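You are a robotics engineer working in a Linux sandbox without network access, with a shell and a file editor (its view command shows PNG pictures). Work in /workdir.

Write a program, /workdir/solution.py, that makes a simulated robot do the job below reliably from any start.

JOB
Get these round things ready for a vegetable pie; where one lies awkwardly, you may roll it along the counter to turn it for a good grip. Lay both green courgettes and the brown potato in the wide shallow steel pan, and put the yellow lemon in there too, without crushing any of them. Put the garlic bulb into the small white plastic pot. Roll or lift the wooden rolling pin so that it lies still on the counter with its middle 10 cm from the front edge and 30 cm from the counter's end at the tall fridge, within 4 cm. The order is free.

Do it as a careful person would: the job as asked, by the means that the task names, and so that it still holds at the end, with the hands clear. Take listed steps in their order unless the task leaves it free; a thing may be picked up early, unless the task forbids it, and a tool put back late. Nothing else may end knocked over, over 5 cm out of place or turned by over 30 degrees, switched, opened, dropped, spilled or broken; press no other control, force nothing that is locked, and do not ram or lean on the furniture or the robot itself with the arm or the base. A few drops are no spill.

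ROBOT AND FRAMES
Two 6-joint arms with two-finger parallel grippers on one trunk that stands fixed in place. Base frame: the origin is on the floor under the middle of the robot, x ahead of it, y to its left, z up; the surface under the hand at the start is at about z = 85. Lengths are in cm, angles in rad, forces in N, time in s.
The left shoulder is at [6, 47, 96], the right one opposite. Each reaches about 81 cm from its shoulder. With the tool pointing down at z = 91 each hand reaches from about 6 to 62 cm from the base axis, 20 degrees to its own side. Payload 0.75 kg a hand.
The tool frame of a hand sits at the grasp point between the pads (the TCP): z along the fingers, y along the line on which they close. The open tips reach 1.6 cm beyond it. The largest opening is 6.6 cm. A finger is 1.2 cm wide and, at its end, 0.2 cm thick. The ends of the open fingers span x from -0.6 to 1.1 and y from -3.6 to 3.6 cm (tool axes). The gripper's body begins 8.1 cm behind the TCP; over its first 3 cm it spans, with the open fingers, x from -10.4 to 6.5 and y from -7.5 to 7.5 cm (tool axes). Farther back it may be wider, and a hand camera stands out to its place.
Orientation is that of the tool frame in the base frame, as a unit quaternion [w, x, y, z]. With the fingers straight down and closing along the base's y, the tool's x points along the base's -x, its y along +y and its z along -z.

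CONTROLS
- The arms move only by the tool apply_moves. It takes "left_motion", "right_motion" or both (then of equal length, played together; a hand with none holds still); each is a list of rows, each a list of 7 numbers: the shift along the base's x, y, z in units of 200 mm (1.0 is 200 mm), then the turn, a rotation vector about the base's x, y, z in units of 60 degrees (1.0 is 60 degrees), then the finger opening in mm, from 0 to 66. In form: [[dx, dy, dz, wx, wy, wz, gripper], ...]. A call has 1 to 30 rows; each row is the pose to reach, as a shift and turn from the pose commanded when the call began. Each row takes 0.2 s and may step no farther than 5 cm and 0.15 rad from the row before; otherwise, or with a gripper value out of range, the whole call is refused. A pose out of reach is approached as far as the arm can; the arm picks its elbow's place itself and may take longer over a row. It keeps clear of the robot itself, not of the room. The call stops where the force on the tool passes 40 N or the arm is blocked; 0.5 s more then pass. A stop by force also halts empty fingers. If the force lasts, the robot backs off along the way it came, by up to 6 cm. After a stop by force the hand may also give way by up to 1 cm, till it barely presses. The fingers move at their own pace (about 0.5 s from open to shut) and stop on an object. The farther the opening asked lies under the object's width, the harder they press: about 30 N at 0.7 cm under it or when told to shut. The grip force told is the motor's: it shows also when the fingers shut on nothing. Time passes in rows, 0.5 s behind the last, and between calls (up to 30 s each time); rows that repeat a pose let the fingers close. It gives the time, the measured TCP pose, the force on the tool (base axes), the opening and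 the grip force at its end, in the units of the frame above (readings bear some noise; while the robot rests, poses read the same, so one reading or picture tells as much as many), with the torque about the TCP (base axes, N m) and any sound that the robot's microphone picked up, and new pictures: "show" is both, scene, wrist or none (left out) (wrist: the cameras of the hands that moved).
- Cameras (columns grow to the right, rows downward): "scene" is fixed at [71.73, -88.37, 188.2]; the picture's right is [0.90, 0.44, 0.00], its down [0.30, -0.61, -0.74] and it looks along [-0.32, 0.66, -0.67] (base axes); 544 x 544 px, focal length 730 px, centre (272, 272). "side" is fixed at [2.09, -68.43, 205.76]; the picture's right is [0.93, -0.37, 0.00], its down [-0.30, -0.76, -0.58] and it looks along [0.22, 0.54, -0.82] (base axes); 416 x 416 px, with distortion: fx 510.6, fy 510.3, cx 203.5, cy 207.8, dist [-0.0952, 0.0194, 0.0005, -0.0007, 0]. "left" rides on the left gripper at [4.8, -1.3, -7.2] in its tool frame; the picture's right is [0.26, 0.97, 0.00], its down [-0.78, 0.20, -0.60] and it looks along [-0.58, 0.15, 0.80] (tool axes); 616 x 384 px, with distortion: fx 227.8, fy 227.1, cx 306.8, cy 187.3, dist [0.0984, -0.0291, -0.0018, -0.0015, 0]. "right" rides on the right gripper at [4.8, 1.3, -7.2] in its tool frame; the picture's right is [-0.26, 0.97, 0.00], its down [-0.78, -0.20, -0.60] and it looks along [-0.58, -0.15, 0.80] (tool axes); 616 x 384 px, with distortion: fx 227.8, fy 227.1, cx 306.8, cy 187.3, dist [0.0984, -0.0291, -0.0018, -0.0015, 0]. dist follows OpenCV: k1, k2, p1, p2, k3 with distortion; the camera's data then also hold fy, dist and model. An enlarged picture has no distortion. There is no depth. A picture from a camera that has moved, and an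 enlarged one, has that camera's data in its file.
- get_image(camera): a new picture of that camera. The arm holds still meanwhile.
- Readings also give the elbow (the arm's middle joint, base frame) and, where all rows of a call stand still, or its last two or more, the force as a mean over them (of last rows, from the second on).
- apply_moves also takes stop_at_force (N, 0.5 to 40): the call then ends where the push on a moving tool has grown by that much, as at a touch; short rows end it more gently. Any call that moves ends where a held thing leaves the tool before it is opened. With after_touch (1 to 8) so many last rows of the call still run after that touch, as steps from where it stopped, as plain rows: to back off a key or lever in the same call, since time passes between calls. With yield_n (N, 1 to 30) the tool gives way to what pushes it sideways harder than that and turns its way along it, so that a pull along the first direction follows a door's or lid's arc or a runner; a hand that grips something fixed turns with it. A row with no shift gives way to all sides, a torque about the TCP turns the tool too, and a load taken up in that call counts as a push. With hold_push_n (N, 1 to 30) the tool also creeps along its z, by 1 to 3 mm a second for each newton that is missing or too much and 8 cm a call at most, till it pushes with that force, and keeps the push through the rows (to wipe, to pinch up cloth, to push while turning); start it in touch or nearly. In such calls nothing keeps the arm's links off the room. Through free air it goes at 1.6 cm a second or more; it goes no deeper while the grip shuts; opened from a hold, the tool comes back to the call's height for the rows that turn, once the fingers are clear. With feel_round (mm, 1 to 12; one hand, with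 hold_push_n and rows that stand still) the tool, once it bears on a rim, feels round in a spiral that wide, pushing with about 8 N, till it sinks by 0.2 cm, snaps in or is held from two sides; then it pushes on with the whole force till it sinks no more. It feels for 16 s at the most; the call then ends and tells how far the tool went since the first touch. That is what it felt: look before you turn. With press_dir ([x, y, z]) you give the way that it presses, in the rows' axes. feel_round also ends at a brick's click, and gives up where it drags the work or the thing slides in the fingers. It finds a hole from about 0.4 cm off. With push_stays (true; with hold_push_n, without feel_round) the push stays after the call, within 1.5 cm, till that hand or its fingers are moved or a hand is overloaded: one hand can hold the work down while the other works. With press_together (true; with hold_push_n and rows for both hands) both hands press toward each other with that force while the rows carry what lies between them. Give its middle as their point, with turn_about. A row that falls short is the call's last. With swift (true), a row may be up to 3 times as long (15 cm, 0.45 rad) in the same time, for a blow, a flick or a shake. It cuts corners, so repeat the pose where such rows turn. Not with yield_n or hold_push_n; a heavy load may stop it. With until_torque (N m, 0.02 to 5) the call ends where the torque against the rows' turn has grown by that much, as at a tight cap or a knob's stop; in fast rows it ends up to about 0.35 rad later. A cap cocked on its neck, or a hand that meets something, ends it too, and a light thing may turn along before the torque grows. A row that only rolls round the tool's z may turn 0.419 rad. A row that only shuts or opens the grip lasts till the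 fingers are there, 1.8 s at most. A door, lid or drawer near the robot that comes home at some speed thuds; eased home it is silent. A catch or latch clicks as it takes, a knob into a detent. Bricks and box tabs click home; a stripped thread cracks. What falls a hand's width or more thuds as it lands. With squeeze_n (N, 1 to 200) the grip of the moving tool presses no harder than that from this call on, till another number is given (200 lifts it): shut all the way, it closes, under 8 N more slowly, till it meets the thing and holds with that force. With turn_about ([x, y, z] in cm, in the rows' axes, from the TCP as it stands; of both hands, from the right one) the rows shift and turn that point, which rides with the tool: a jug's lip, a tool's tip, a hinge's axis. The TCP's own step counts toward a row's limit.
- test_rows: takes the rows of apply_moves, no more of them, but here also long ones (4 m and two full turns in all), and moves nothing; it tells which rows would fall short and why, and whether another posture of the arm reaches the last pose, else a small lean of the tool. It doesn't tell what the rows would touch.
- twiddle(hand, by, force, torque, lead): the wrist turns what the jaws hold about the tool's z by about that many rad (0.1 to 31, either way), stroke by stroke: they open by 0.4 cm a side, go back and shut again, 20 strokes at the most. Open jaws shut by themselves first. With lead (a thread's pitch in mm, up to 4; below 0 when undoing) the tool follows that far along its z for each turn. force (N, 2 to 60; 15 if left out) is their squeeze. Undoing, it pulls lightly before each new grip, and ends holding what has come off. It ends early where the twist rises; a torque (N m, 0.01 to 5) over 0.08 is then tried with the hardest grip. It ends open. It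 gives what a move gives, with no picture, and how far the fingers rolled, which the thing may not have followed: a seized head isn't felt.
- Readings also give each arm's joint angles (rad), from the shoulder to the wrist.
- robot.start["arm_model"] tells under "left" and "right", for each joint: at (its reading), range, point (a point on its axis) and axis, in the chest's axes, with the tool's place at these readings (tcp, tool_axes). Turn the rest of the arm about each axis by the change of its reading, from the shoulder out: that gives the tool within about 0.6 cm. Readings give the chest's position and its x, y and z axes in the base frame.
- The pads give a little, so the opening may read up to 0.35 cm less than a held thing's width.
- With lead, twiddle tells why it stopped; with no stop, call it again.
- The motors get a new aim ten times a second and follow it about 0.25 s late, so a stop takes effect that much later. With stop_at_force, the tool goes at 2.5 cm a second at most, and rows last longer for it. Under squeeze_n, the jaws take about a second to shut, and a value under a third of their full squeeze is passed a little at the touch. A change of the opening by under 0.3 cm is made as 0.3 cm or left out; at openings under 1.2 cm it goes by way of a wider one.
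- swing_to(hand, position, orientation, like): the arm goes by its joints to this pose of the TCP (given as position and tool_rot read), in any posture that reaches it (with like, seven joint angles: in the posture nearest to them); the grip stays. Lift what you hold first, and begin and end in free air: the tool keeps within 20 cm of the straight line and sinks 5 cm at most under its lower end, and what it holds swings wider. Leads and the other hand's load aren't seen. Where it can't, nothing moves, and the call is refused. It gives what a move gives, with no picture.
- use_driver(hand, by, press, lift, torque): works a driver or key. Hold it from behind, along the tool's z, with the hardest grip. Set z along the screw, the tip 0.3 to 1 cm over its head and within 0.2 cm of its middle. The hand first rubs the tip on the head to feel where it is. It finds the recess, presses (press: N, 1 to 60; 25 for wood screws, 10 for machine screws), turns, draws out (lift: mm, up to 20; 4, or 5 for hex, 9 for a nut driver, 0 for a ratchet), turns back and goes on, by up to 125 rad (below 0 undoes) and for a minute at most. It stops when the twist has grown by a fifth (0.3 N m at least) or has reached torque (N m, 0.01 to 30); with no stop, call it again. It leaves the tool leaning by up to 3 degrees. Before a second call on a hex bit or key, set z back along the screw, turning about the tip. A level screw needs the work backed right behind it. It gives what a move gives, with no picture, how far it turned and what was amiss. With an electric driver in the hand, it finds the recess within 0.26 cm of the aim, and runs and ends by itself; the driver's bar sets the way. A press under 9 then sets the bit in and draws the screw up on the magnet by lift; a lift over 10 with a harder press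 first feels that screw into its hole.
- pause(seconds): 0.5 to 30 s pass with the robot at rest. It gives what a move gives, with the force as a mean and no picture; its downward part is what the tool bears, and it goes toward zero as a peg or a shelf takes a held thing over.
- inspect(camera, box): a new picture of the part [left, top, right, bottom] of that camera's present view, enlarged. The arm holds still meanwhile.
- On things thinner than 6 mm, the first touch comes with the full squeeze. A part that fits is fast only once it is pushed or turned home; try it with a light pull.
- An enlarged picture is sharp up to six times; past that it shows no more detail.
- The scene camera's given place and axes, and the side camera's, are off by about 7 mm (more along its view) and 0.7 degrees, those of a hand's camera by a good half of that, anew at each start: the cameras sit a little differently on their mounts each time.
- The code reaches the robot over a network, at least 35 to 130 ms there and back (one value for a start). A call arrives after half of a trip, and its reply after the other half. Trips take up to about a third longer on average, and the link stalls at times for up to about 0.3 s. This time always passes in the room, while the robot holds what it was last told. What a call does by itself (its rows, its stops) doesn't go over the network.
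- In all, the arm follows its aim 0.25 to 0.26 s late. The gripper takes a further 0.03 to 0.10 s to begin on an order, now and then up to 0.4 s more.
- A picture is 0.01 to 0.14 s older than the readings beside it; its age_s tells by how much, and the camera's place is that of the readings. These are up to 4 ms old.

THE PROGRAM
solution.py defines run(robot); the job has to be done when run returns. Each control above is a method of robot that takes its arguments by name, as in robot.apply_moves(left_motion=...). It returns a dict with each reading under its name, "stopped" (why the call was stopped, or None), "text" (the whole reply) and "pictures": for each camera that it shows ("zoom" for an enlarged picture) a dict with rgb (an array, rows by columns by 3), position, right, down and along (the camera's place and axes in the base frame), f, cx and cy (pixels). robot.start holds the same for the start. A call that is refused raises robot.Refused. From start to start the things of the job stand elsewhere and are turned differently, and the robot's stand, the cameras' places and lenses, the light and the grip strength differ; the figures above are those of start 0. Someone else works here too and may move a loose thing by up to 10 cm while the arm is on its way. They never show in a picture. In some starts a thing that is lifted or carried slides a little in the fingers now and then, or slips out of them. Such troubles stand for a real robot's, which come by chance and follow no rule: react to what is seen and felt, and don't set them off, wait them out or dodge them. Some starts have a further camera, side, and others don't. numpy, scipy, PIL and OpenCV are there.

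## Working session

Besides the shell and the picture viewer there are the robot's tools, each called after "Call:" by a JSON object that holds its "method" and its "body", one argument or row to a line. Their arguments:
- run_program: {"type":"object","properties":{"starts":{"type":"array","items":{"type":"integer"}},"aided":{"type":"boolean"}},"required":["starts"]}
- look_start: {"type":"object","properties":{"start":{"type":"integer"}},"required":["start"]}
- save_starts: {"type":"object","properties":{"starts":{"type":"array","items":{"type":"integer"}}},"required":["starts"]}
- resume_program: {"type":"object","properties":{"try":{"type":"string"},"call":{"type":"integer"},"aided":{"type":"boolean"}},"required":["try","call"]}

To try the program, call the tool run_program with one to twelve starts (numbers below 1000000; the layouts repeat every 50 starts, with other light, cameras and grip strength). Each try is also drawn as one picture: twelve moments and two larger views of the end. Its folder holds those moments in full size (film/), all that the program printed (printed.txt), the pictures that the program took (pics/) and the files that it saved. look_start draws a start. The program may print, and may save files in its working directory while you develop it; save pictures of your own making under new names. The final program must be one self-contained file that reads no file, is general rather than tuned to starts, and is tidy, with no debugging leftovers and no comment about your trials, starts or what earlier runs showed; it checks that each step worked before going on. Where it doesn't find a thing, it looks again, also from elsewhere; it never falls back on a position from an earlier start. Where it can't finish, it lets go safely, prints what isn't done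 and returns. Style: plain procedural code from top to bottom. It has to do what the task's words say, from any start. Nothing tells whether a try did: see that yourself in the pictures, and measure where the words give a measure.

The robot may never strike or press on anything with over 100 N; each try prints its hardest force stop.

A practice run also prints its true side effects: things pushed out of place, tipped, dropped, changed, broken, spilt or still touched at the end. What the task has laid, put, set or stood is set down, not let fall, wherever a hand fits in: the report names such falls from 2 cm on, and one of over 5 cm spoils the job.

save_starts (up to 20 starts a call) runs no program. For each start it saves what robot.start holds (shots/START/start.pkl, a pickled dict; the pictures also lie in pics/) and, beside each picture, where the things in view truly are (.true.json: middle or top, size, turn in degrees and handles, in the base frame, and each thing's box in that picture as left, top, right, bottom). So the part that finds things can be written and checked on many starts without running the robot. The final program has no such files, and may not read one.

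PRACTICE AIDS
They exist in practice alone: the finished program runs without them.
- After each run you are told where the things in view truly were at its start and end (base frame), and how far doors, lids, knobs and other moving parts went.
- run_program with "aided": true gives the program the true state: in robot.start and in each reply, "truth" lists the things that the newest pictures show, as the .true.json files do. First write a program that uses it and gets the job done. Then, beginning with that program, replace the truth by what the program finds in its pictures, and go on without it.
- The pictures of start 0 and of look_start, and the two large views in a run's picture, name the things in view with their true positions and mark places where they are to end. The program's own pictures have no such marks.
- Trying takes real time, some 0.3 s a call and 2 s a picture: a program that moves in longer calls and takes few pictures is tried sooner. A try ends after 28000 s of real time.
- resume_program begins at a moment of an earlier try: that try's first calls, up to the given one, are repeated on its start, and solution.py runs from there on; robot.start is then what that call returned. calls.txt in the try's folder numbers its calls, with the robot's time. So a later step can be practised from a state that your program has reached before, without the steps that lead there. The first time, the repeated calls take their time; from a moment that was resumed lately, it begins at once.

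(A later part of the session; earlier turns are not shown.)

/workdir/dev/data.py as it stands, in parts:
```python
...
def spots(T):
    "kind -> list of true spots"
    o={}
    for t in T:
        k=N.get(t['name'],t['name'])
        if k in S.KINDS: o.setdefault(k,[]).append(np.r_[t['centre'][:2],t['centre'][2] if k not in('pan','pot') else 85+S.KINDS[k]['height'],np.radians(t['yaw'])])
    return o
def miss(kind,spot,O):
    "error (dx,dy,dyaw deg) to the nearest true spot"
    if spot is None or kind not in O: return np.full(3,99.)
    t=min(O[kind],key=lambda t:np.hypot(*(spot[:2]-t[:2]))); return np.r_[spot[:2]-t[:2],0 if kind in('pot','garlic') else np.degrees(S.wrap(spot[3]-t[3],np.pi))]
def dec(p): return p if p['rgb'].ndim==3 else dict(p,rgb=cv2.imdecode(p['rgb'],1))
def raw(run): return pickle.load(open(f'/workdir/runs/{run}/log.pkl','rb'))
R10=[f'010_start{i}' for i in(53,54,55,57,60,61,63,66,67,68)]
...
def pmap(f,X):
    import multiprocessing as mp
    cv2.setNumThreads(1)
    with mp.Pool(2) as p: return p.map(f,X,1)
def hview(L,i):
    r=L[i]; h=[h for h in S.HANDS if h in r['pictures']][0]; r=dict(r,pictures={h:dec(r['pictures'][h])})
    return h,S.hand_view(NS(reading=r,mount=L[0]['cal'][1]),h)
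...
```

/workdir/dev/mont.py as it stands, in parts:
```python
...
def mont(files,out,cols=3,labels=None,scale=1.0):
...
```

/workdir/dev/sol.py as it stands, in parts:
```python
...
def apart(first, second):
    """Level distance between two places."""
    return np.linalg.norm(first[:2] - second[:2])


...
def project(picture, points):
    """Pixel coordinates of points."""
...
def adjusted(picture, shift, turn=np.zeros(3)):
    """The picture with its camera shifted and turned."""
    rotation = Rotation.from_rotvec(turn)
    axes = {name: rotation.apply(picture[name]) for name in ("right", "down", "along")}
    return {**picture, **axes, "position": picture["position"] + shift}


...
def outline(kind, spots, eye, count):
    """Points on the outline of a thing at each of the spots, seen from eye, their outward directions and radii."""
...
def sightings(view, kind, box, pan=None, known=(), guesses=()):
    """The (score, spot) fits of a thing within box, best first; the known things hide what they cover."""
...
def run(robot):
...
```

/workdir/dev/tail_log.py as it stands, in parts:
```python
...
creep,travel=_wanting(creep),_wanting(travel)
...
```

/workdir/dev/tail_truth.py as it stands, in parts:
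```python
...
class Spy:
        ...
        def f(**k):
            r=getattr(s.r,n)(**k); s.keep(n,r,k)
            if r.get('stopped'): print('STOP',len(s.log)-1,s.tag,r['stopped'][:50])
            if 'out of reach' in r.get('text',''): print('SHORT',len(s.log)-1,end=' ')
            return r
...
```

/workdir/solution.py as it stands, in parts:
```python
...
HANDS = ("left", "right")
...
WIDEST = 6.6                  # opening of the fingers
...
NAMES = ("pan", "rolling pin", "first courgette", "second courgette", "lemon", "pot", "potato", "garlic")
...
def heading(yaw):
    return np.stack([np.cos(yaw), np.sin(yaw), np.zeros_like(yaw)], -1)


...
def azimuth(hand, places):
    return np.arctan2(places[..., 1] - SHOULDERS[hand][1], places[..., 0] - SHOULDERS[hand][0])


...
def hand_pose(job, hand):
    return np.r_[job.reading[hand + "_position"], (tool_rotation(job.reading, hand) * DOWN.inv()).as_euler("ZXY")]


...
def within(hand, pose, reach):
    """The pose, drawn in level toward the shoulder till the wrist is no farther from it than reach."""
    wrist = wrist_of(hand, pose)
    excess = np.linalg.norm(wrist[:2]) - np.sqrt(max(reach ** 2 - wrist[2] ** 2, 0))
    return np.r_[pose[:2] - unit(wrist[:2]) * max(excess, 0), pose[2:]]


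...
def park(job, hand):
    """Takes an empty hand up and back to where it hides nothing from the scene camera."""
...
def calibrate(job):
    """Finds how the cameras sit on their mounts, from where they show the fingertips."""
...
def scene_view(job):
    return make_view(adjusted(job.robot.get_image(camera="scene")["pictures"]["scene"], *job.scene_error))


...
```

```bash
cd /workdir/dev && cat data.py; cat build.sh; export OMP_NUM_THREADS=1; python t_fits.py 013_start115 0-60 pan | head -20
```

```text
import sys,time,os; sys.path.insert(0,'/workdir/dev')
from common import *
import sol as S
from types import SimpleNamespace as NS
np.set_printoptions(precision=2,suppress=True,linewidth=200)
N={'wide steel pan':'pan','deli pot':'pot','unpeeled potato':'potato'}
def spots(T):
    "kind -> list of true spots"
    o={}
    for t in T:
        k=N.get(t['name'],t['name'])
        if k in S.KINDS: o.setdefault(k,[]).append(np.r_[t['centre'][:2],t['centre'][2] if k not in('pan','pot') else 85+S.KINDS[k]['height'],np.radians(t['yaw'])])
    return o
def miss(kind,spot,O):
    "error (dx,dy,dyaw deg) to the nearest true spot"
    if spot is None or kind not in O: return np.full(3,99.)
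    t=min(O[kind],key=lambda t:np.hypot(*(spot[:2]-t[:2]))); return np.r_[spot[:2]-t[:2],0 if kind in('pot','garlic') else np.degrees(S.wrap(spot[3]-t[3],np.pi))]
def dec(p): return p if p['rgb'].ndim==3 else dict(p,rgb=cv2.imdecode(p['rgb'],1))
def raw(run): return pickle.load(open(f'/workdir/runs/{run}/log.pkl','rb'))
R10=[f'010_start{i}' for i in(53,54,55,57,60,61,63,66,67,68)]
R03=[f'003_start{i}' for i in range(1,11)]
def surveys(run,which=(0,)):
    "yields (label, adjusted pictures, true spots, corner)"
    L=raw(run)
    if run[:3]=='003':
        cal=pickle.load(open('/workdir/dev/cal.pkl','rb'))[int(run[9:])]; T=tagged(L,'scene')[0]['truth']
        if 0 in which: yield run[9:],[S.adjusted(dec(list(tagged(L,t)[0]['pictures'].values())[0]),*cal[0]) for t in('scene','zl','zm','zr')],spots(T),corner(T)
        return
    sv=[i for i,r in enumerate(L) if r.get('look')=='survey']; c=corner(L[0]['truth'])
    for w in which:
        i=sv[w]; yield f'{run[9:]}/{w}',[S.adjusted(dec(list(r['pictures'].values())[0]),*L[0]['cal'][0]) for r in L[i:i+4]],spots(L[i]['truth']),c
def crop(v,kind,spot,size=120,margin=1.9):
    u=S.project(v,spot[:3]); w=max(S.KINDS[kind]['half']*(margin if S.KINDS[kind]['half']<5 else 1.3),5)*v['f']/np.linalg.norm(spot[:3]-v['position']); k=size/2/w
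    im=cv2.warpAffine(v['rgb'][...,::-1],np.array([[k,0,size/2-k*(u[0]-.5)],[0,k,size/2-k*(u[1]-.5)]]),(size,size),flags=cv2.INTER_CUBIC)
    for q in S.project(v,S.outline(kind,spot,v['position'],30)[0]): cv2.circle(im,tuple(np.clip(np.round((q-u)*k+size/2),-999,999).astype(int)),1,(255,255,0),-1)
    return im
def pmap(f,X):
    import multiprocessing as mp
    cv2.setNumThreads(1)
    with mp.Pool(2) as p: return p.map(f,X,1)
def hview(L,i):
    r=L[i]; h=[h for h in S.HANDS if h in r['pictures']][0]; r=dict(r,pictures={h:dec(r['pictures'][h])})
    return h,S.hand_view(NS(reading=r,mount=L[0]['cal'][1]),h)
def truth_at(L,i):
    "true spots by kind, from the newest truth that has them"
    O={}
    for j in range(i,-1,-1):
        if L[j].get('truth') and (j==i or L[j].get('look')=='survey' or j==0):
            for k,v in spots(L[j]['truth']).items():
                if k not in O: O[k]=v
                elif k=='courgette' and len(O[k])<2 and len(v)==2: O[k]=O[k]+[max(v,key=lambda s:np.linalg.norm(s[:2]-O[k][0][:2]))]
            if j<i: break
    return O

def stats(nm,I):
    if not I: return
    hsv=np.array([cv2.cvtColor(cv2.cvtColor(np.float32([[i['lab']]]),cv2.COLOR_Lab2RGB),cv2.COLOR_RGB2HSV)[0,0] for i in I]); pc=lambda x:np.percentile(x,[0,20,50,80,100])
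    print('   ',nm,len(I),'H',pc((hsv[:,0]+90)%360-90).round(),'S',pc(hsv[:,1]),'V/g',pc(hsv[:,2]/[i['grey'] for i in I]),'sd',pc([i['sd'] for i in I]).round(1),'swell',pc([i['swell'] for i in I]))
def judge(kind,lab,R,O,truth,v0,t0):
    "R: (score,spot,info,view)"
    R=sorted(R,key=lambda r:-r[0]); far=lambda r,t:np.hypot(*(r[1]-t)[:2]) if kind not in S.LONG else np.hypot((r[1]-t)[:3]@S.heading(t[3])*.6,(r[1]-t)[:3]@S.heading(t[3]+np.pi/2))
    good=[r for r in R if far(r,truth)<2.5]; bad=[r for r in R if all(far(r,t)>3 for t in O[kind])]
    g=good[0] if good else None; b=bad[0] if bad else None
    e=miss(kind,g[1],O) if g else np.zeros(3)
    if kind in S.LONG: e[:2]=e[:2]@S.heading(truth[3])[:2],e[:2]@S.heading(truth[3]+np.pi/2)[:2]
    return (kind,lab,g[0] if g else 0,e,b[0] if b else 0,crop(g[2],kind,g[1]) if g else crop(v0,kind,truth),crop(b[2],kind,b[1]) if b else np.zeros((120,120,3),np.uint8),time.time()-t0)
def report(R,kinds,verbose=True,n=12):
    ims=[];labs=[]
    for kind in kinds:
        Q=[r for r in R if r[0]==kind]; E=np.array([r[3] for r in Q])
        print(kind,len(Q),'true',np.percentile([r[2] for r in Q],[0,10,50,100]),'false',np.percentile([r[4] for r in Q],[50,90,100]),'wrong',[r[1] for r in Q if r[4]>=r[2]][:8],'rms',np.sqrt((E**2).mean(0)),'max',np.abs(E).max(0),f'{np.mean([r[7] for r in Q]):.1f}s')
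        A=sorted(Q,key=lambda r:r[2])[:n*2//3]; B=sorted(Q,key=lambda r:-r[4])[:n-len(A)]
        ims+=[r[5] for r in A]+[r[6] for r in B]; labs+=[f'{r[1]} {r[2]:.2f}' for r in A]+[f'x{r[1]} {r[4]:.2f}' for r in B]
    mont(ims,'/workdir/dev/a.jpg',n,labs)
#!/bin/bash
# usage: build.sh [tail]  -> solution.py (with optional dev tail) and dev/sol.py (importable)
cd /workdir; cat dev/p_*.py > dev/sol.py; cat dev/sol.py $1 > solution.py
27 scene pan 0.61 [52.63  2.49 91.5   0.16] was None true [array([58.4 ,  3.4 , 91.5 ,  0.16])]
46 scene pan 0.80 [52.45  2.47 91.5   0.16] was [52.63  2.49 91.5   0.16] true [array([58.4 ,  3.4 , 91.5 ,  0.16])]
56 scene pan 0.78 [52.49  2.45 91.5   0.16] was [52.45  2.47 91.5   0.16] true [array([58.4 ,  3.4 , 91.5 ,  0.16])]
```

View /workdir/dev/a.jpg

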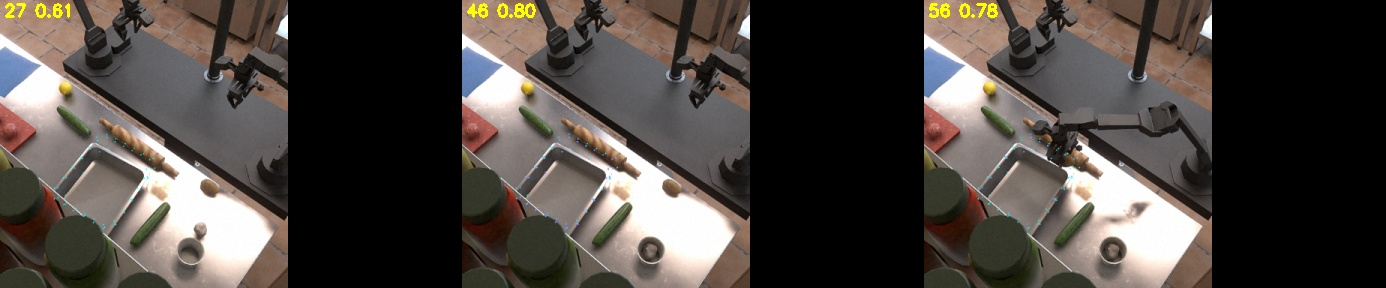

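```bash
cd /workdir/dev && export OMP_NUM_THREADS=1; python - <<'E' | head -30
from data import *
L=raw('013_start115')
r=L[27]; p=dec(r['pictures']['scene']); v=S.adjusted(p,*L[0]['cal'][0])
O=spots(r['truth'])
im=v['rgb'][...,::-1].copy(); im=cv2.resize(im,None,fx=2,fy=2,interpolation=cv2.INTER_CUBIC)
for s,c in((O['pan'][0],(0,255,0)),(np.array([52.63,2.49,91.5,0.16]),(0,0,255))):
    for q in S.project(v,S.outline('pan',s,v['position'],60)[0]): cv2.circle(im,tuple((2*q).astype(int)),2,c,-1)
cv2.imwrite('b.jpg',im)
print([(t['name'],t.get('centre',t.get('top'))) for t in r['truth']])
print(list(L[0]['pictures']))
E
```

```text
[('courgette', [40.3, -27.9, 87.1]), ('wide steel pan', [58.4, 3.4, 88.2]), ('courgette', [54.5, 25.5, 87.1]), ('unpeeled potato', [29.0, 32.8, 87.4]), ('garlic', [44.7, 39.9, 87.1]), ('deli pot', [54.4, 42.3, 88.1]), ('lemon', [30.4, -43.5, 87.6]), ('rolling pin', [33.0, 0.6, 87.6]), ('cooled counter top', [66.0, -35.0, 85.0])]
['scene', 'right', 'left', 'side']
```

View /workdir/dev/b.jpg

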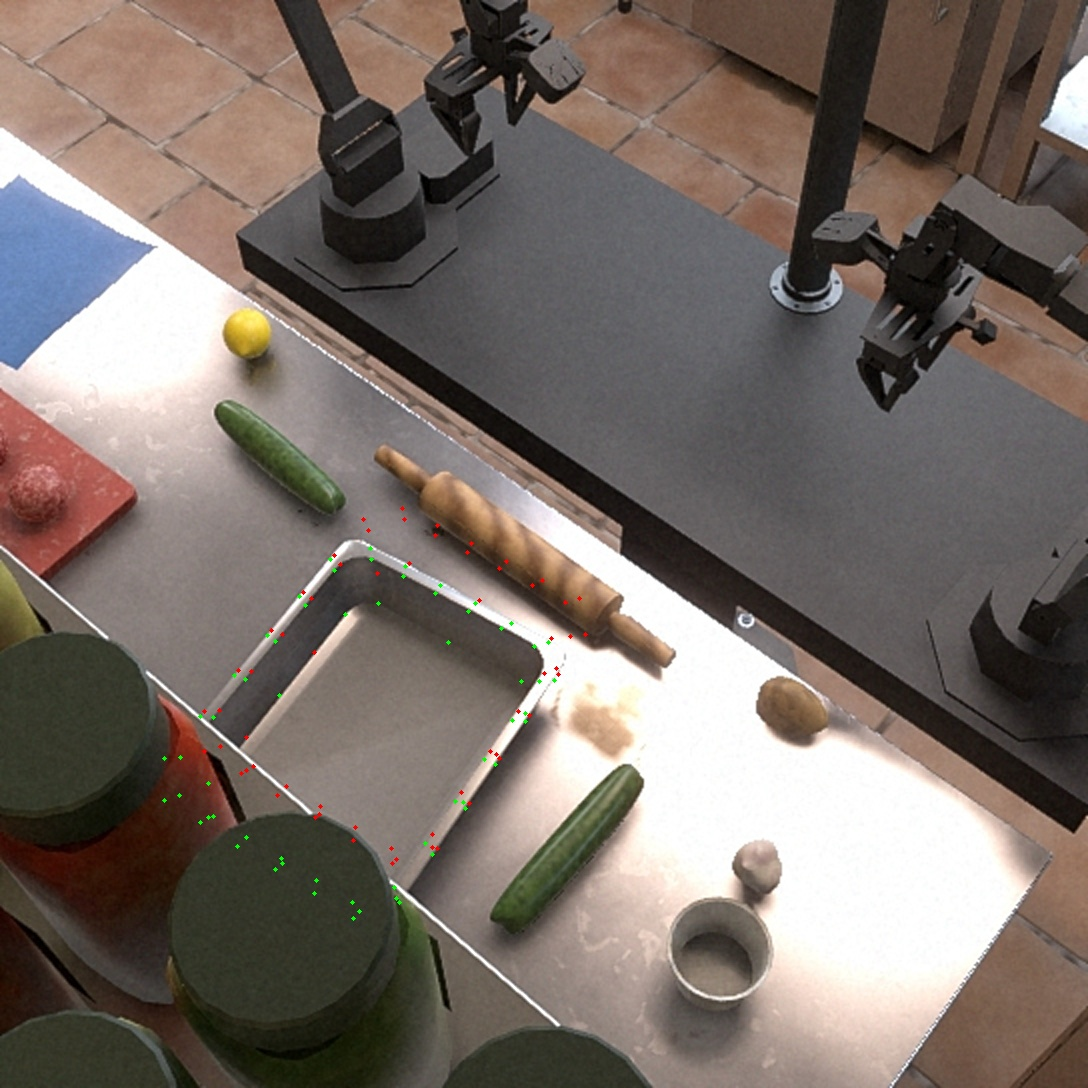

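```bash
cd /workdir/dev && export OMP_NUM_THREADS=1; cat t_search.py; python - <<'E' | head -60
from data import *
def one(run):
    L=raw(run); out=[]
    O=spots(L[0]['truth']); 
    for i,r in enumerate(L):
        if r.get('look')=='search' or 'search' in r['tag'] and any(h in r['pictures'] for h in S.HANDS):
            if not any(h in r['pictures'] for h in S.HANDS): continue
            h,v=hview(L,i); pos=r[h+'_position']
            if abs(pos[1])>25: continue
            F=S.sightings(v,'pan',[30,75,-40,40])
            t=O['pan'][0]
            g=[f for f in F if S.apart(f[1],t)<3.5]; b=[f for f in F if S.apart(f[1],t)>=3.5]
            out.append(f"{run[9:]} {h[0]} {pos[:2].round()} good {g[0][0]:.2f} {miss('pan',g[0][1],O).round(1)} bad {b[0][0] if b else 0:.2f}" if g else f"{run[9:]} {h[0]} {pos[:2].round()} none bad {b[0][0] if b else 0:.2f}")
    return out
print('\n'.join(sum(pmap(one,R10),[])))
E
```

```text
from data import *
kinds=sys.argv[1].split(',')
def one(run):
    out=[]; L=raw(run); c=corner(L[0]['truth']); i0=[i for i,r in enumerate(L) if r.get('look')=='survey'][0]; O=spots(L[i0]['truth'])
    V=[hview(L,i)[1] for i,r in enumerate(L) if r['tag']=='search' and r['pictures']]
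    for kind in kinds:
        for t in O[kind]:
            t0=time.time(); known=[(k,s) for k,ss in O.items() for s in ss if s is not t]
            R=[(*f,v) for v in V for f in S.sightings(v,kind,(c[0]+1,c[0]+55,-62,c[1]-1),O['pan'][0] if kind!='pan' else None,known)]
            out.append(judge(kind,run[9:],R,O,t,V[0],t0))
    return out
report(sum(pmap(one,R10),[]),kinds)multiprocessing.pool.RemoteTraceback: 
"""
Traceback (most recent call last):
  File "<stdin>", line 13, in one
AttributeError: 'list' object has no attribute 'round'. Did you mean: 'count'?
"""

The above exception was the direct cause of the following exception:

Traceback (most recent call last):
  File "<stdin>", line 15, in <module>
  File "/workdir/dev/data.py", line 40, in pmap
    with mp.Pool(2) as p: return p.map(f,X,1)
                                 ~~~~~^^^^^^^
AttributeError: 'list' object has no attribute 'round'
```

```bash
cd /workdir/dev && export OMP_NUM_THREADS=1; python - <<'E' | head -60
from data import *
def one(run):
    L=raw(run); out=[]; ims=[]
    O=spots(L[0]['truth']); 
    for i,r in enumerate(L):
        if r['tag']=='search' and any(h in r['pictures'] for h in S.HANDS):
            h,v=hview(L,i); pos=np.array(r[h+'_position'])
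            if abs(pos[1])>25: continue
            F=S.sightings(v,'pan',[30,75,-40,40])
            t=O['pan'][0]
            g=[f for f in F if S.apart(f[1],t)<3.5]; b=[f for f in F if S.apart(f[1],t)>=3.5]
            out.append(f"{h[0]}{pos[0]:.0f} {g[0][0]:.2f} {miss('pan',g[0][1],O).round(1)} b{b[0][0] if b else 0:.2f}" if g else f"{h[0]}{pos[0]:.0f} none b{b[0][0] if b else 0:.2f}")
            im=v['rgb'][...,::-1].copy()
            for q in S.project(v,S.outline('pan',t,v['position'],60)[0]): cv2.circle(im,tuple(np.clip(q,-999,999).astype(int)),2,(0,255,0),-1)
            ims.append(im)
    return run[9:]+' '+' | '.join(out),ims
R=pmap(one,R10)
print('\n'.join(r[0] for r in R))
mont(R[0][1]+R[1][1]+R[2][1],'a.jpg',4,None,.6)
E
```

```text
53 l42 0.52 [-0.9  1.9 -3.8] b0.47 | r42 none b0.43
54 l42 0.73 [0.6 2.2 1.4] b0.50 | r42 none b0.52
55 l42 0.57 [ 1.6 -1.4  6.1] b0.46 | r42 0.68 [-0.6  0.5 -1.8] b0.42
57 l42 0.71 [ 0.5 -1.6 -4.3] b0.53 | r42 0.46 [  0.9   1.1 -87. ] b0.45
60 l42 0.72 [ 0.6  1.5 -4.2] b0.52 | r42 0.56 [-2.2 -0.5  1.3] b0.50
61 l42 none b0.36 | r42 0.69 [-0.9  0.1 -0.2] b0.49
63 l42 none b0.46 | r42 0.53 [-1.2 -2.6  6.5] b0.49
66 l42 0.52 [-1.5 -1.2  9. ] b0.63 | r42 0.54 [-2.   0.3 13.5] b0.46
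67 l42 0.69 [-0.6 -1.2 -3. ] b0.47 | r42 none b0.49
68 l42 0.53 [ 0.8 -1.9 -5.5] b0.57 | r42 none b0.44
```

View /workdir/dev/a.jpg

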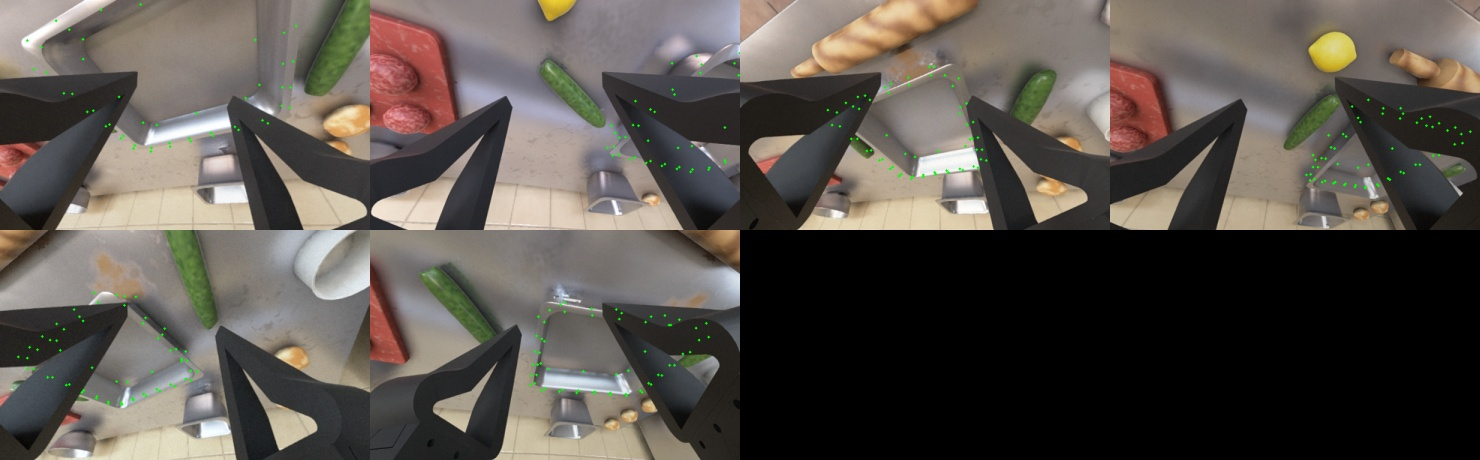

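```bash
cd /workdir/dev && cat > tail_pan.py <<'E'

exec(open('/dev/null').read()) if False else None
def _run(robot):
    job = SimpleNamespace(robot=robot, reading=robot.start, opening=dict.fromkeys(HANDS, WIDEST), aim={}, mount={}, scene_error=None,
        things={}, fronts=[], ends=[], corner=None, lost=set(), not_at={name: [] for name in NAMES}, searches=Counter(), tries=Counter(), failures=Counter())
    for hand in HANDS[::-1]:
        job.aim[hand] = hand_pose(job, hand)
        park(job, hand)
    calibrate(job)
    robot.log[0]['cal']=(job.scene_error,job.mount)
    robot.tag='scene'; scene_view(job)
    pan=[np.array(t['centre']) for t in robot.log[-1]['truth'] if 'wide steel' in t['name']][0]
    for hand in HANDS:
        for k,(d,z,pitch) in enumerate([(24,115,-.35),(14,115,-.35),(22,120,-.6),(12,110,-.35),(20,108,-.55)]):
            b=azimuth(hand,pan); robot.tag=f'pan{k}'
            pose=within(hand,np.r_[pan[:2]-d*heading(b)[:2],z,b,0,pitch],55)
            if not travel(job,hand,pose,show='wrist'): print('no',k,end=' ')
        robot.tag=''; park(job,hand)
E
sed -i '2d' tail_pan.py; cat tail_log.py tail_pan.py > /tmp/t.py; cd /workdir; dev/build.sh /tmp/t.py; tail -22 solution.py | head -8
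```

```text
_run=run
def run(robot):
    robot=Spy(robot)
    try: _run(robot)
    finally: pickle.dump(robot.log,open('log.pkl','wb'))

def _run(robot):
    job = SimpleNamespace(robot=robot, reading=robot.start, opening=dict.fromkeys(HANDS, WIDEST), aim={}, mount={}, scene_error=None,
```

Call:
{"method": "run_program", "body": {
  "starts": [115,215,206,208,163,166,218,269,265,157,209,252],
  "aided": true
}}

```text
start 115: the program ran to its end; ended at 69 s after 39 calls; force stops 0; side effects: none; picture: runs/017_start115/film.png
truly, at the start (base frame, cm): courgette middle [40.3, -27.9, 87.1], turned -93.0 degrees; wide steel pan middle [58.4, 3.4, 88.2], turned 9.0 degrees; courgette middle [54.5, 25.5, 87.1], turned -179.0 degrees; unpeeled potato middle [29.0, 32.8, 87.4], turned 101.0 degrees; garlic middle [44.7, 39.9, 87.1], turned -14.0 degrees; deli pot middle [54.4, 42.3, 88.1], turned 37.0 degrees; lemon middle [30.4, -43.5, 87.6], turned -142.0 degrees; rolling pin middle [33.0, 0.6, 87.6], turned -90.0 degrees; cooled counter top top [66.0, -35.0, 85.0], turned -90.0 degrees
truly, at the end (base frame, cm): courgette middle [40.3, -27.9, 87.1], turned -93.0 degrees; wide steel pan middle [58.4, 3.4, 88.2], turned 9.0 degrees; courgette middle [54.5, 25.5, 87.1], turned -179.0 degrees; unpeeled potato middle [29.0, 32.8, 87.4], turned 101.0 degrees; garlic middle [44.7, 39.9, 87.1], turned -14.0 degrees; deli pot middle [54.4, 42.3, 88.1], turned 37.0 degrees; lemon middle [30.4, -43.5, 87.6], turned -142.0 degrees; rolling pin middle [33.0, 0.6, 87.6], turned -90.0 degrees; cooled counter top top [66.0, -35.0, 85.0], turned -90.0 degrees

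start 215: the program ran to its end; ended at 52 s after 56 calls; force stops 1, the hardest at 40 N; side effects: none; picture: runs/017_start215/film.png
truly, at the start (base frame, cm): courgette middle [40.3, -27.9, 87.1], turned -93.0 degrees; wide steel pan middle [58.4, 3.4, 88.2], turned 9.0 degrees; courgette middle [54.5, 25.5, 87.1], turned -179.0 degrees; unpeeled potato middle [29.0, 32.8, 87.4], turned 101.0 degrees; garlic middle [44.7, 40.0, 87.1], turned -14.0 degrees; deli pot middle [54.4, 42.3, 88.1], turned 37.0 degrees; lemon middle [30.4, -43.5, 87.6], turned -142.0 degrees; rolling pin middle [33.0, 0.6, 87.6], turned -90.0 degrees; cooled counter top top [66.0, -35.0, 85.0], turned -90.0 degrees
truly, at the end (base frame, cm): courgette middle [40.3, -27.9, 87.1], turned -93.0 degrees; wide steel pan middle [58.4, 3.4, 88.2], turned 9.0 degrees; courgette middle [54.5, 25.5, 87.1], turned -179.0 degrees; unpeeled potato middle [29.0, 32.8, 87.4], turned 101.0 degrees; garlic middle [44.7, 40.0, 87.1], turned -14.0 degrees; deli pot middle [54.4, 42.3, 88.1], turned 37.0 degrees; lemon middle [30.4, -43.5, 87.6], turned -142.0 degrees; rolling pin middle [33.0, 0.6, 87.6], turned -90.0 degrees; cooled counter top top [66.0, -35.0, 85.0], turned -90.0 degrees
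REFUSED 1 row 8 steps farther than a row can; nothing moved
REFUSED 1 row 13 steps farther than a row can; nothing moved
REFUSED 1 row 18 steps farther than a row can; nothing moved
STOP 12 stopped in row 6 (left hand): ; REFUSED 14 row 8 steps farther than a row can; nothing moved
REFUSED 14 row 13 steps farther than a row can; nothing moved
REFUSED 14 row 18 steps farther than a row can; nothing moved
REFUSED 14 row 8 steps farther than a row can; nothing moved
REFUSED 14 row 13 steps farther than a row can; nothing moved
REFUSED 14 row 18 steps farther than a row can; nothing moved
REFUSED 14 row 8 steps farther than a row can; nothing moved
REFUSED 14 row 13 steps farther than a row can; nothing moved
REFUSED 14 row 18 steps farther than a row can; nothing moved
REFUSED 14 row 8 steps farther than a row can; nothing moved
REFUSED 14 row 13 steps farther than a row can; nothing moved
REFUSED 14 row 18 steps farther than a row can; nothing moved
REFUSED 14 row 8 steps farther than a row can; nothing moved
REFUSED 14 row 13 steps farther than a row can; nothing moved
REFUSED 14 row 18 steps farther than a row can; nothing moved
REFUSED 21 row 7 steps farther than a row can; nothing moved
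REFUSED 21 row 12 steps farther than a row can; nothing moved
REFUSED 21 row 17 steps farther than a row can; nothing moved
no 0 REFUSED 21 row 7 steps farther than a row can; nothing moved
REFUSED 21 row 12 steps farther than a row can; nothing moved
REFUSED 21 row 17 steps farther than a row can; nothing moved
no 1 REFUSED 21 row 7 steps farther than a row can; nothing moved
REFUSED 21 row 12 steps farther than a row can; nothing moved
REFUSED 21 row 17 steps farther than a row can; nothing moved
no 2 REFUSED 21 row 7 steps farther than a row can; nothing moved
REFUSED 21 row 12 steps farther than a row can; nothing moved
REFUSED 21 row 17 steps farther than a row can; nothing moved
no 3 REFUSED 21 row 7 steps farther than a row can; nothing moved
REFUSED 21 row 12 steps farther than a row can; nothing moved
REFUSED 21 row 17 steps farther than a row can; nothing moved
no 4 REFUSED 21 row 7 steps farther than a row can; nothing moved
REFUSED 21 row 12 steps farther than a row can; nothing moved
REFUSED 21 row 17 steps farther than a row can; nothing moved

start 206: the program ran to its end; ended at 66 s after 39 calls; force stops 0; side effects: none; picture: runs/017_start206/film.png
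truly, at the start (base frame, cm): courgette middle [50.5, -25.6, 87.1], turned 12.0 degrees; wide steel pan middle [53.1, -2.5, 88.2], turned 86.0 degrees; courgette middle [48.0, 19.6, 87.1], turned 0.0 degrees; unpeeled potato middle [30.5, 36.9, 87.4], turned 164.0 degrees; garlic middle [40.6, 35.7, 87.1], turned -64.0 degrees; deli pot middle [50.7, 31.6, 88.1], turned 166.0 degrees; lemon middle [27.8, -36.1, 87.6], turned 147.0 degrees; rolling pin middle [31.7, -6.6, 87.6], turned 98.0 degrees; cooled counter top top [66.0, -35.0, 85.0], turned -90.0 degrees
truly, at the end (base frame, cm): courgette middle [50.5, -25.6, 87.1], turned 12.0 degrees; wide steel pan middle [53.1, -2.5, 88.2], turned 86.0 degrees; courgette middle [48.0, 19.6, 87.1], turned 0.0 degrees; unpeeled potato middle [30.5, 36.9, 87.4], turned 164.0 degrees; garlic middle [40.6, 35.7, 87.1], turned -64.0 degrees; deli pot middle [50.7, 31.6, 88.1], turned 166.0 degrees; lemon middle [27.8, -36.1, 87.6], turned 147.0 degrees; rolling pin middle [31.7, -6.6, 87.6], turned 98.0 degrees; cooled counter top top [66.0, -35.0, 85.0], turned -90.0 degrees
truly, parts that move: top cold drawer slides from 0 (shut) to 460 (open) mm: 0 at the start, 0 to 0 on the way, 0 at the end

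start 208: the program ran to its end; ended at 68 s after 38 calls; force stops 0; side effects: none; picture: runs/017_start208/film.png
truly, at the start (base frame, cm): courgette middle [55.5, -27.3, 87.1], turned -12.0 degrees; wide steel pan middle [56.2, 4.3, 88.2], turned -88.0 degrees; courgette middle [37.5, 25.4, 87.1], turned -178.0 degrees; unpeeled potato middle [34.6, 35.7, 87.4], turned 138.0 degrees; garlic middle [42.3, 39.0, 87.1], turned -162.0 degrees; deli pot middle [59.5, 34.8, 88.1], turned -164.0 degrees; lemon middle [34.8, -27.0, 87.6], turned -14.0 degrees; rolling pin middle [33.0, 1.7, 87.6], turned -90.0 degrees; cooled counter top top [66.0, -45.0, 85.0], turned -90.0 degrees; mince portion middle [61.0, -63.0, 88.9], turned 67.0 degrees; wiping cloth middle [40.2, -85.1, 85.0], its own corners [[26.3, -74.4, 85.1], [29.2, -98.2, 85.1], [53.2, -95.5, 85.1], [50.3, -71.8, 85.1]], 100% lying open; mince portion middle [61.0, -73.0, 88.9], turned 56.0 degrees; mince portion middle [61.0, -53.0, 88.9], turned -174.0 degrees; prep board middle [66.0, -63.0, 85.9], turned -88.0 degrees; mince portion middle [71.0, -63.0, 88.9], turned -101.0 degrees; mince portion middle [71.0, -53.0, 88.9], turned 175.0 degrees
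truly, at the end (base frame, cm): courgette middle [55.5, -27.3, 87.1], turned -12.0 degrees; wide steel pan middle [56.2, 4.3, 88.2], turned -88.0 degrees; courgette middle [37.5, 25.4, 87.1], turned -178.0 degrees; unpeeled potato middle [34.6, 35.7, 87.4], turned 138.0 degrees; garlic middle [42.3, 39.0, 87.1], turned -162.0 degrees; deli pot middle [59.5, 34.8, 88.1], turned -164.0 degrees; lemon middle [34.8, -27.0, 87.6], turned -14.0 degrees; rolling pin middle [33.0, 1.7, 87.6], turned -90.0 degrees; cooled counter top top [66.0, -45.0, 85.0], turned -90.0 degrees
truly, parts that move: top cold drawer slides from 0 (shut) to 460 (open) mm: 0 at the start, 0 to 0 on the way, 0 at the end

start 163: the program ran to its end; ended at 69 s after 38 calls; force stops 0; side effects: none; picture: runs/017_start163/film.png
truly, at the start (base frame, cm): courgette middle [50.8, -35.0, 87.1], turned 4.0 degrees; wide steel pan middle [59.7, -13.9, 88.2], turned -4.0 degrees; courgette middle [48.9, 13.5, 87.1], turned 171.0 degrees; unpeeled potato middle [28.9, 13.1, 87.4], turned 69.0 degrees; garlic middle [38.3, 26.8, 87.1], turned 76.0 degrees; deli pot middle [66.1, 14.9, 88.1], turned 176.0 degrees; lemon middle [42.7, -47.1, 87.6], turned -102.0 degrees; rolling pin middle [29.1, -27.2, 87.6], turned -89.0 degrees; cooled counter top top [66.0, -45.0, 85.0], turned -90.0 degrees
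truly, at the end (base frame, cm): courgette middle [50.8, -35.0, 87.1], turned 4.0 degrees; wide steel pan middle [59.7, -13.9, 88.2], turned -4.0 degrees; courgette middle [48.9, 13.5, 87.1], turned 171.0 degrees; unpeeled potato middle [28.9, 13.1, 87.4], turned 69.0 degrees; garlic middle [38.3, 26.8, 87.1], turned 76.0 degrees; deli pot middle [66.1, 14.9, 88.1], turned 176.0 degrees; lemon middle [42.7, -47.1, 87.6], turned -102.0 degrees; rolling pin middle [29.1, -27.2, 87.6], turned -89.0 degrees; cooled counter top top [66.0, -45.0, 85.0], turned -90.0 degrees
truly, parts that move: top cold drawer slides from 0 (shut) to 460 (open) mm: 0 at the start, 0 to 0 on the way, 0 at the end

start 166: the program ran to its end; ended at 71 s after 42 calls; force stops 0; side effects: none; picture: runs/017_start166/film.png
truly, at the start (base frame, cm): courgette middle [51.8, -28.3, 87.1], turned 12.0 degrees; wide steel pan middle [60.5, -7.2, 88.2], turned 0.0 degrees; courgette middle [49.2, 14.0, 87.1], turned -173.0 degrees; unpeeled potato middle [30.9, 34.6, 87.4], turned -147.0 degrees; garlic middle [42.4, 36.5, 87.1], turned 128.0 degrees; deli pot middle [54.4, 29.8, 88.1], turned 169.0 degrees; lemon middle [42.6, -39.2, 87.6], turned -169.0 degrees; rolling pin middle [33.0, -1.8, 87.6], turned -90.0 degrees; cooled counter top top [66.0, -35.0, 85.0], turned -90.0 degrees; wiping cloth middle [40.2, -75.1, 85.0], its own corners [[26.3, -64.4, 85.1], [29.2, -88.2, 85.1], [53.2, -85.5, 85.1], [50.4, -61.8, 85.1]], 100% lying open; mince portion middle [61.0, -63.0, 88.9], turned 56.0 degrees; mince portion middle [61.0, -53.0, 88.9], turned 67.0 degrees; prep board middle [66.0, -53.0, 85.9], turned -88.0 degrees; mince portion middle [61.0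, -43.0, 88.9], turned -174.0 degrees; burger press ram middle [74.0, -89.0, 105.8], slid to -0.0 (shut 0.0, open 9.7); mince portion middle [71.0, -53.0, 88.9], turned -101.0 degrees
truly, at the end (base frame, cm): courgette middle [51.8, -28.3, 87.1], turned 12.0 degrees; wide steel pan middle [60.5, -7.2, 88.2], turned 0.0 degrees; courgette middle [49.2, 14.0, 87.1], turned -173.0 degrees; unpeeled potato middle [30.9, 34.6, 87.4], turned -147.0 degrees; garlic middle [42.4, 36.5, 87.1], turned 128.0 degrees; deli pot middle [54.4, 29.8, 88.1], turned 169.0 degrees; lemon middle [42.6, -39.2, 87.6], turned -169.0 degrees; rolling pin middle [33.0, -1.8, 87.6], turned -90.0 degrees; cooled counter top top [66.0, -35.0, 85.0], turned -90.0 degrees
truly, parts that move: burger press ram slides from 0 (shut) to 97 (open) mm: -0 at the start, -0 to -0 on the way, -0 at the end; top cold drawer slides from 0 (shut) to 460 (open) mm: 0 at the start, 0 to 0 on the way, 0 at the end

start 218: the program ran to its end; ended at 65 s after 38 calls; force stops 0; side effects: none; picture: runs/017_start218/film.png
truly, at the start (base frame, cm): courgette middle [58.6, -11.4, 87.1], turned -125.0 degrees; wide steel pan middle [61.3, 15.2, 88.2], turned 10.0 degrees; courgette middle [47.8, 37.9, 87.1], turned -7.0 degrees; unpeeled potato middle [34.1, 46.2, 87.4], turned 175.0 degrees; garlic middle [44.2, 48.9, 87.1], turned 107.0 degrees; deli pot middle [59.9, 50.5, 88.1], turned -19.0 degrees; lemon middle [29.4, -12.3, 87.6], turned 72.0 degrees; rolling pin middle [28.9, 18.0, 87.6], turned -84.0 degrees; cooled counter top top [66.0, -40.0, 85.0], turned -90.0 degrees; mince portion middle [61.0, -48.0, 88.9], turned -174.0 degrees; mince portion middle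 [61.0, -58.0, 88.9], turned 67.0 degrees
truly, at the end (base frame, cm): courgette middle [58.6, -11.4, 87.1], turned -125.0 degrees; wide steel pan middle [61.3, 15.2, 88.2], turned 10.0 degrees; courgette middle [47.8, 37.9, 87.1], turned -7.0 degrees; unpeeled potato middle [34.1, 46.2, 87.4], turned 175.0 degrees; garlic middle [44.2, 48.9, 87.1], turned 107.0 degrees; deli pot middle [59.9, 50.5, 88.1], turned -19.0 degrees; lemon middle [29.4, -12.3, 87.6], turned 72.0 degrees; rolling pin middle [28.9, 18.0, 87.6], turned -84.0 degrees; cooled counter top top [66.0, -40.0, 85.0], turned -90.0 degrees
truly, parts that move: top cold drawer slides from 0 (shut) to 460 (open) mm: 0 at the start, 0 to 0 on the way, 0 at the end

start 269: the program ran to its end; ended at 65 s after 37 calls; force stops 0; side effects: none; picture: runs/017_start269/film.png
truly, at the start (base frame, cm): courgette middle [40.3, -47.3, 87.1], turned -114.0 degrees; wide steel pan middle [55.0, -15.3, 88.2], turned -97.0 degrees; courgette middle [43.0, 9.8, 87.1], turned 0.0 degrees; unpeeled potato middle [26.3, 22.2, 87.4], turned -33.0 degrees; garlic middle [35.9, 26.5, 87.1], turned 80.0 degrees; deli pot middle [49.0, 21.3, 88.1], turned -16.0 degrees; lemon middle [28.1, -54.9, 87.6], turned -162.0 degrees; rolling pin middle [27.0, -15.7, 87.6], turned -95.0 degrees; cooled counter top top [61.0, -40.0, 85.0], turned -90.0 degrees
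truly, at the end (base frame, cm): courgette middle [40.3, -47.3, 87.1], turned -114.0 degrees; wide steel pan middle [55.0, -15.3, 88.2], turned -97.0 degrees; courgette middle [43.0, 9.8, 87.1], turned 0.0 degrees; unpeeled potato middle [26.3, 22.2, 87.4], turned -33.0 degrees; garlic middle [35.9, 26.5, 87.1], turned 80.0 degrees; deli pot middle [49.0, 21.3, 88.1], turned -16.0 degrees; lemon middle [28.1, -54.9, 87.6], turned -162.0 degrees; rolling pin middle [27.0, -15.7, 87.6], turned -95.0 degrees; cooled counter top top [61.0, -40.0, 85.0], turned -90.0 degrees
truly, parts that move: top cold drawer slides from 0 (shut) to 460 (open) mm: 0 at the start, 0 to 0 on the way, 0 at the end

start 265: the program ran to its end; ended at 68 s after 39 calls; force stops 0; side effects: none; picture: runs/017_start265/film.png
truly, at the start (base frame, cm): courgette middle [40.3, -27.9, 87.1], turned -93.0 degrees; wide steel pan middle [58.4, 3.4, 88.2], turned 9.0 degrees; courgette middle [54.5, 25.5, 87.1], turned -179.0 degrees; unpeeled potato middle [29.0, 32.8, 87.4], turned 101.0 degrees; garlic middle [44.7, 39.9, 87.1], turned -14.0 degrees; deli pot middle [54.4, 42.3, 88.1], turned 37.0 degrees; lemon middle [30.4, -43.5, 87.6], turned -142.0 degrees; rolling pin middle [33.0, 0.6, 87.6], turned -90.0 degrees; cooled counter top top [66.0, -35.0, 85.0], turned -90.0 degrees
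truly, at the end (base frame, cm): courgette middle [40.3, -27.9, 87.1], turned -93.0 degrees; wide steel pan middle [58.4, 3.4, 88.2], turned 9.0 degrees; courgette middle [54.5, 25.5, 87.1], turned -179.0 degrees; unpeeled potato middle [29.0, 32.8, 87.4], turned 101.0 degrees; garlic middle [44.7, 39.9, 87.1], turned -14.0 degrees; deli pot middle [54.4, 42.3, 88.1], turned 37.0 degrees; lemon middle [30.4, -43.5, 87.6], turned -142.0 degrees; rolling pin middle [33.0, 0.6, 87.6], turned -90.0 degrees; cooled counter top top [66.0, -35.0, 85.0], turned -90.0 degrees
truly, parts that move: top cold drawer slides from 0 (shut) to 460 (open) mm: 0 at the start, 0 to 0 on the way, 0 at the end

start 157: the program ran to its end; ended at 65 s after 38 calls; force stops 0; side effects: none; picture: runs/017_start157/film.png
truly, at the start (base frame, cm): courgette middle [51.1, -17.2, 87.1], turned -39.0 degrees; wide steel pan middle [60.1, 7.5, 88.2], turned 0.0 degrees; courgette middle [51.3, 36.7, 87.1], turned 3.0 degrees; unpeeled potato middle [34.0, 49.3, 87.4], turned -105.0 degrees; garlic middle [46.1, 50.4, 87.1], turned -4.0 degrees; deli pot middle [55.7, 50.4, 88.1], turned 98.0 degrees; lemon middle [37.5, -20.9, 87.6], turned -99.0 degrees; rolling pin middle [32.4, 16.0, 87.6], turned 81.0 degrees; cooled counter top top [66.0, -40.0, 85.0], turned -90.0 degrees; mince portion middle [61.0, -48.0, 88.9], turned -174.0 degrees; mince portion middle [61.0, -58.0, 88.9], turned 67.0 degrees
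truly, at the end (base frame, cm): courgette middle [51.1, -17.2, 87.1], turned -39.0 degrees; wide steel pan middle [60.1, 7.5, 88.2], turned 0.0 degrees; courgette middle [51.3, 36.7, 87.1], turned 3.0 degrees; unpeeled potato middle [34.0, 49.3, 87.4], turned -105.0 degrees; garlic middle [46.1, 50.4, 87.1], turned -4.0 degrees; deli pot middle [55.7, 50.4, 88.1], turned 98.0 degrees; lemon middle [37.5, -20.9, 87.6], turned -99.0 degrees; rolling pin middle [32.4, 16.0, 87.6], turned 81.0 degrees; cooled counter top top [66.0, -40.0, 85.0], turned -90.0 degrees
truly, parts that move: top cold drawer slides from 0 (shut) to 460 (open) mm: 0 at the start, 0 to 0 on the way, 0 at the end

start 209: the program ran to its end; ended at 69 s after 39 calls; force stops 0; side effects: none; picture: runs/017_start209/film.png
truly, at the start (base frame, cm): courgette middle [52.8, -30.9, 87.1], turned -100.0 degrees; wide steel pan middle [60.7, -4.2, 88.2], turned 1.0 degrees; courgette middle [40.5, 18.9, 87.1], turned -178.0 degrees; unpeeled potato middle [33.7, 28.5, 87.4], turned 103.0 degrees; garlic middle [42.0, 28.2, 87.1], turned -131.0 degrees; deli pot middle [60.9, 38.3, 88.1], turned -96.0 degrees; lemon middle [29.4, -45.1, 87.6], turned -167.0 degrees; rolling pin middle [30.8, -7.7, 87.6], turned -76.0 degrees; cooled counter top top [66.0, -45.0, 85.0], turned -90.0 degrees
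truly, at the end (base frame, cm): courgette middle [52.8, -30.9, 87.1], turned -100.0 degrees; wide steel pan middle [60.7, -4.2, 88.2], turned 1.0 degrees; courgette middle [40.5, 18.9, 87.1], turned -178.0 degrees; unpeeled potato middle [33.7, 28.5, 87.4], turned 103.0 degrees; garlic middle [42.0, 28.2, 87.1], turned -131.0 degrees; deli pot middle [60.9, 38.3, 88.1], turned -96.0 degrees; lemon middle [29.4, -45.1, 87.6], turned -167.0 degrees; rolling pin middle [30.8, -7.7, 87.6], turned -76.0 degrees; cooled counter top top [66.0, -45.0, 85.0], turned -90.0 degrees

start 252: the program ran to its end; ended at 65 s after 38 calls; force stops 0; side effects: none; picture: runs/017_start252/film.png
truly, at the start (base frame, cm): courgette middle [43.1, -43.9, 87.1], turned -95.0 degrees; wide steel pan middle [55.0, -8.3, 88.2], turned -9.0 degrees; courgette middle [42.4, 16.1, 87.1], turned -174.0 degrees; unpeeled potato middle [26.3, 14.6, 87.4], turned 22.0 degrees; garlic middle [46.4, 32.6, 87.1], turned -85.0 degrees; deli pot middle [62.0, 25.2, 88.1], turned -47.0 degrees; lemon middle [32.2, -39.8, 87.6], turned -13.0 degrees; rolling pin middle [27.7, -13.6, 87.6], turned 93.0 degrees; cooled counter top top [61.0, -40.0, 85.0], turned -90.0 degrees
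truly, at the end (base frame, cm): courgette middle [43.1, -43.9, 87.1], turned -95.0 degrees; wide steel pan middle [55.0, -8.3, 88.2], turned -9.0 degrees; courgette middle [42.4, 16.1, 87.1], turned -174.0 degrees; unpeeled potato middle [26.3, 14.6, 87.4], turned 22.0 degrees; garlic middle [46.4, 32.6, 87.1], turned -85.0 degrees; deli pot middle [62.0, 25.2, 88.1], turned -47.0 degrees; lemon middle [32.2, -39.8, 87.6], turned -13.0 degrees; rolling pin middle [27.7, -13.6, 87.6], turned 93.0 degrees; cooled counter top top [61.0, -40.0, 85.0], turned -90.0 degrees
```

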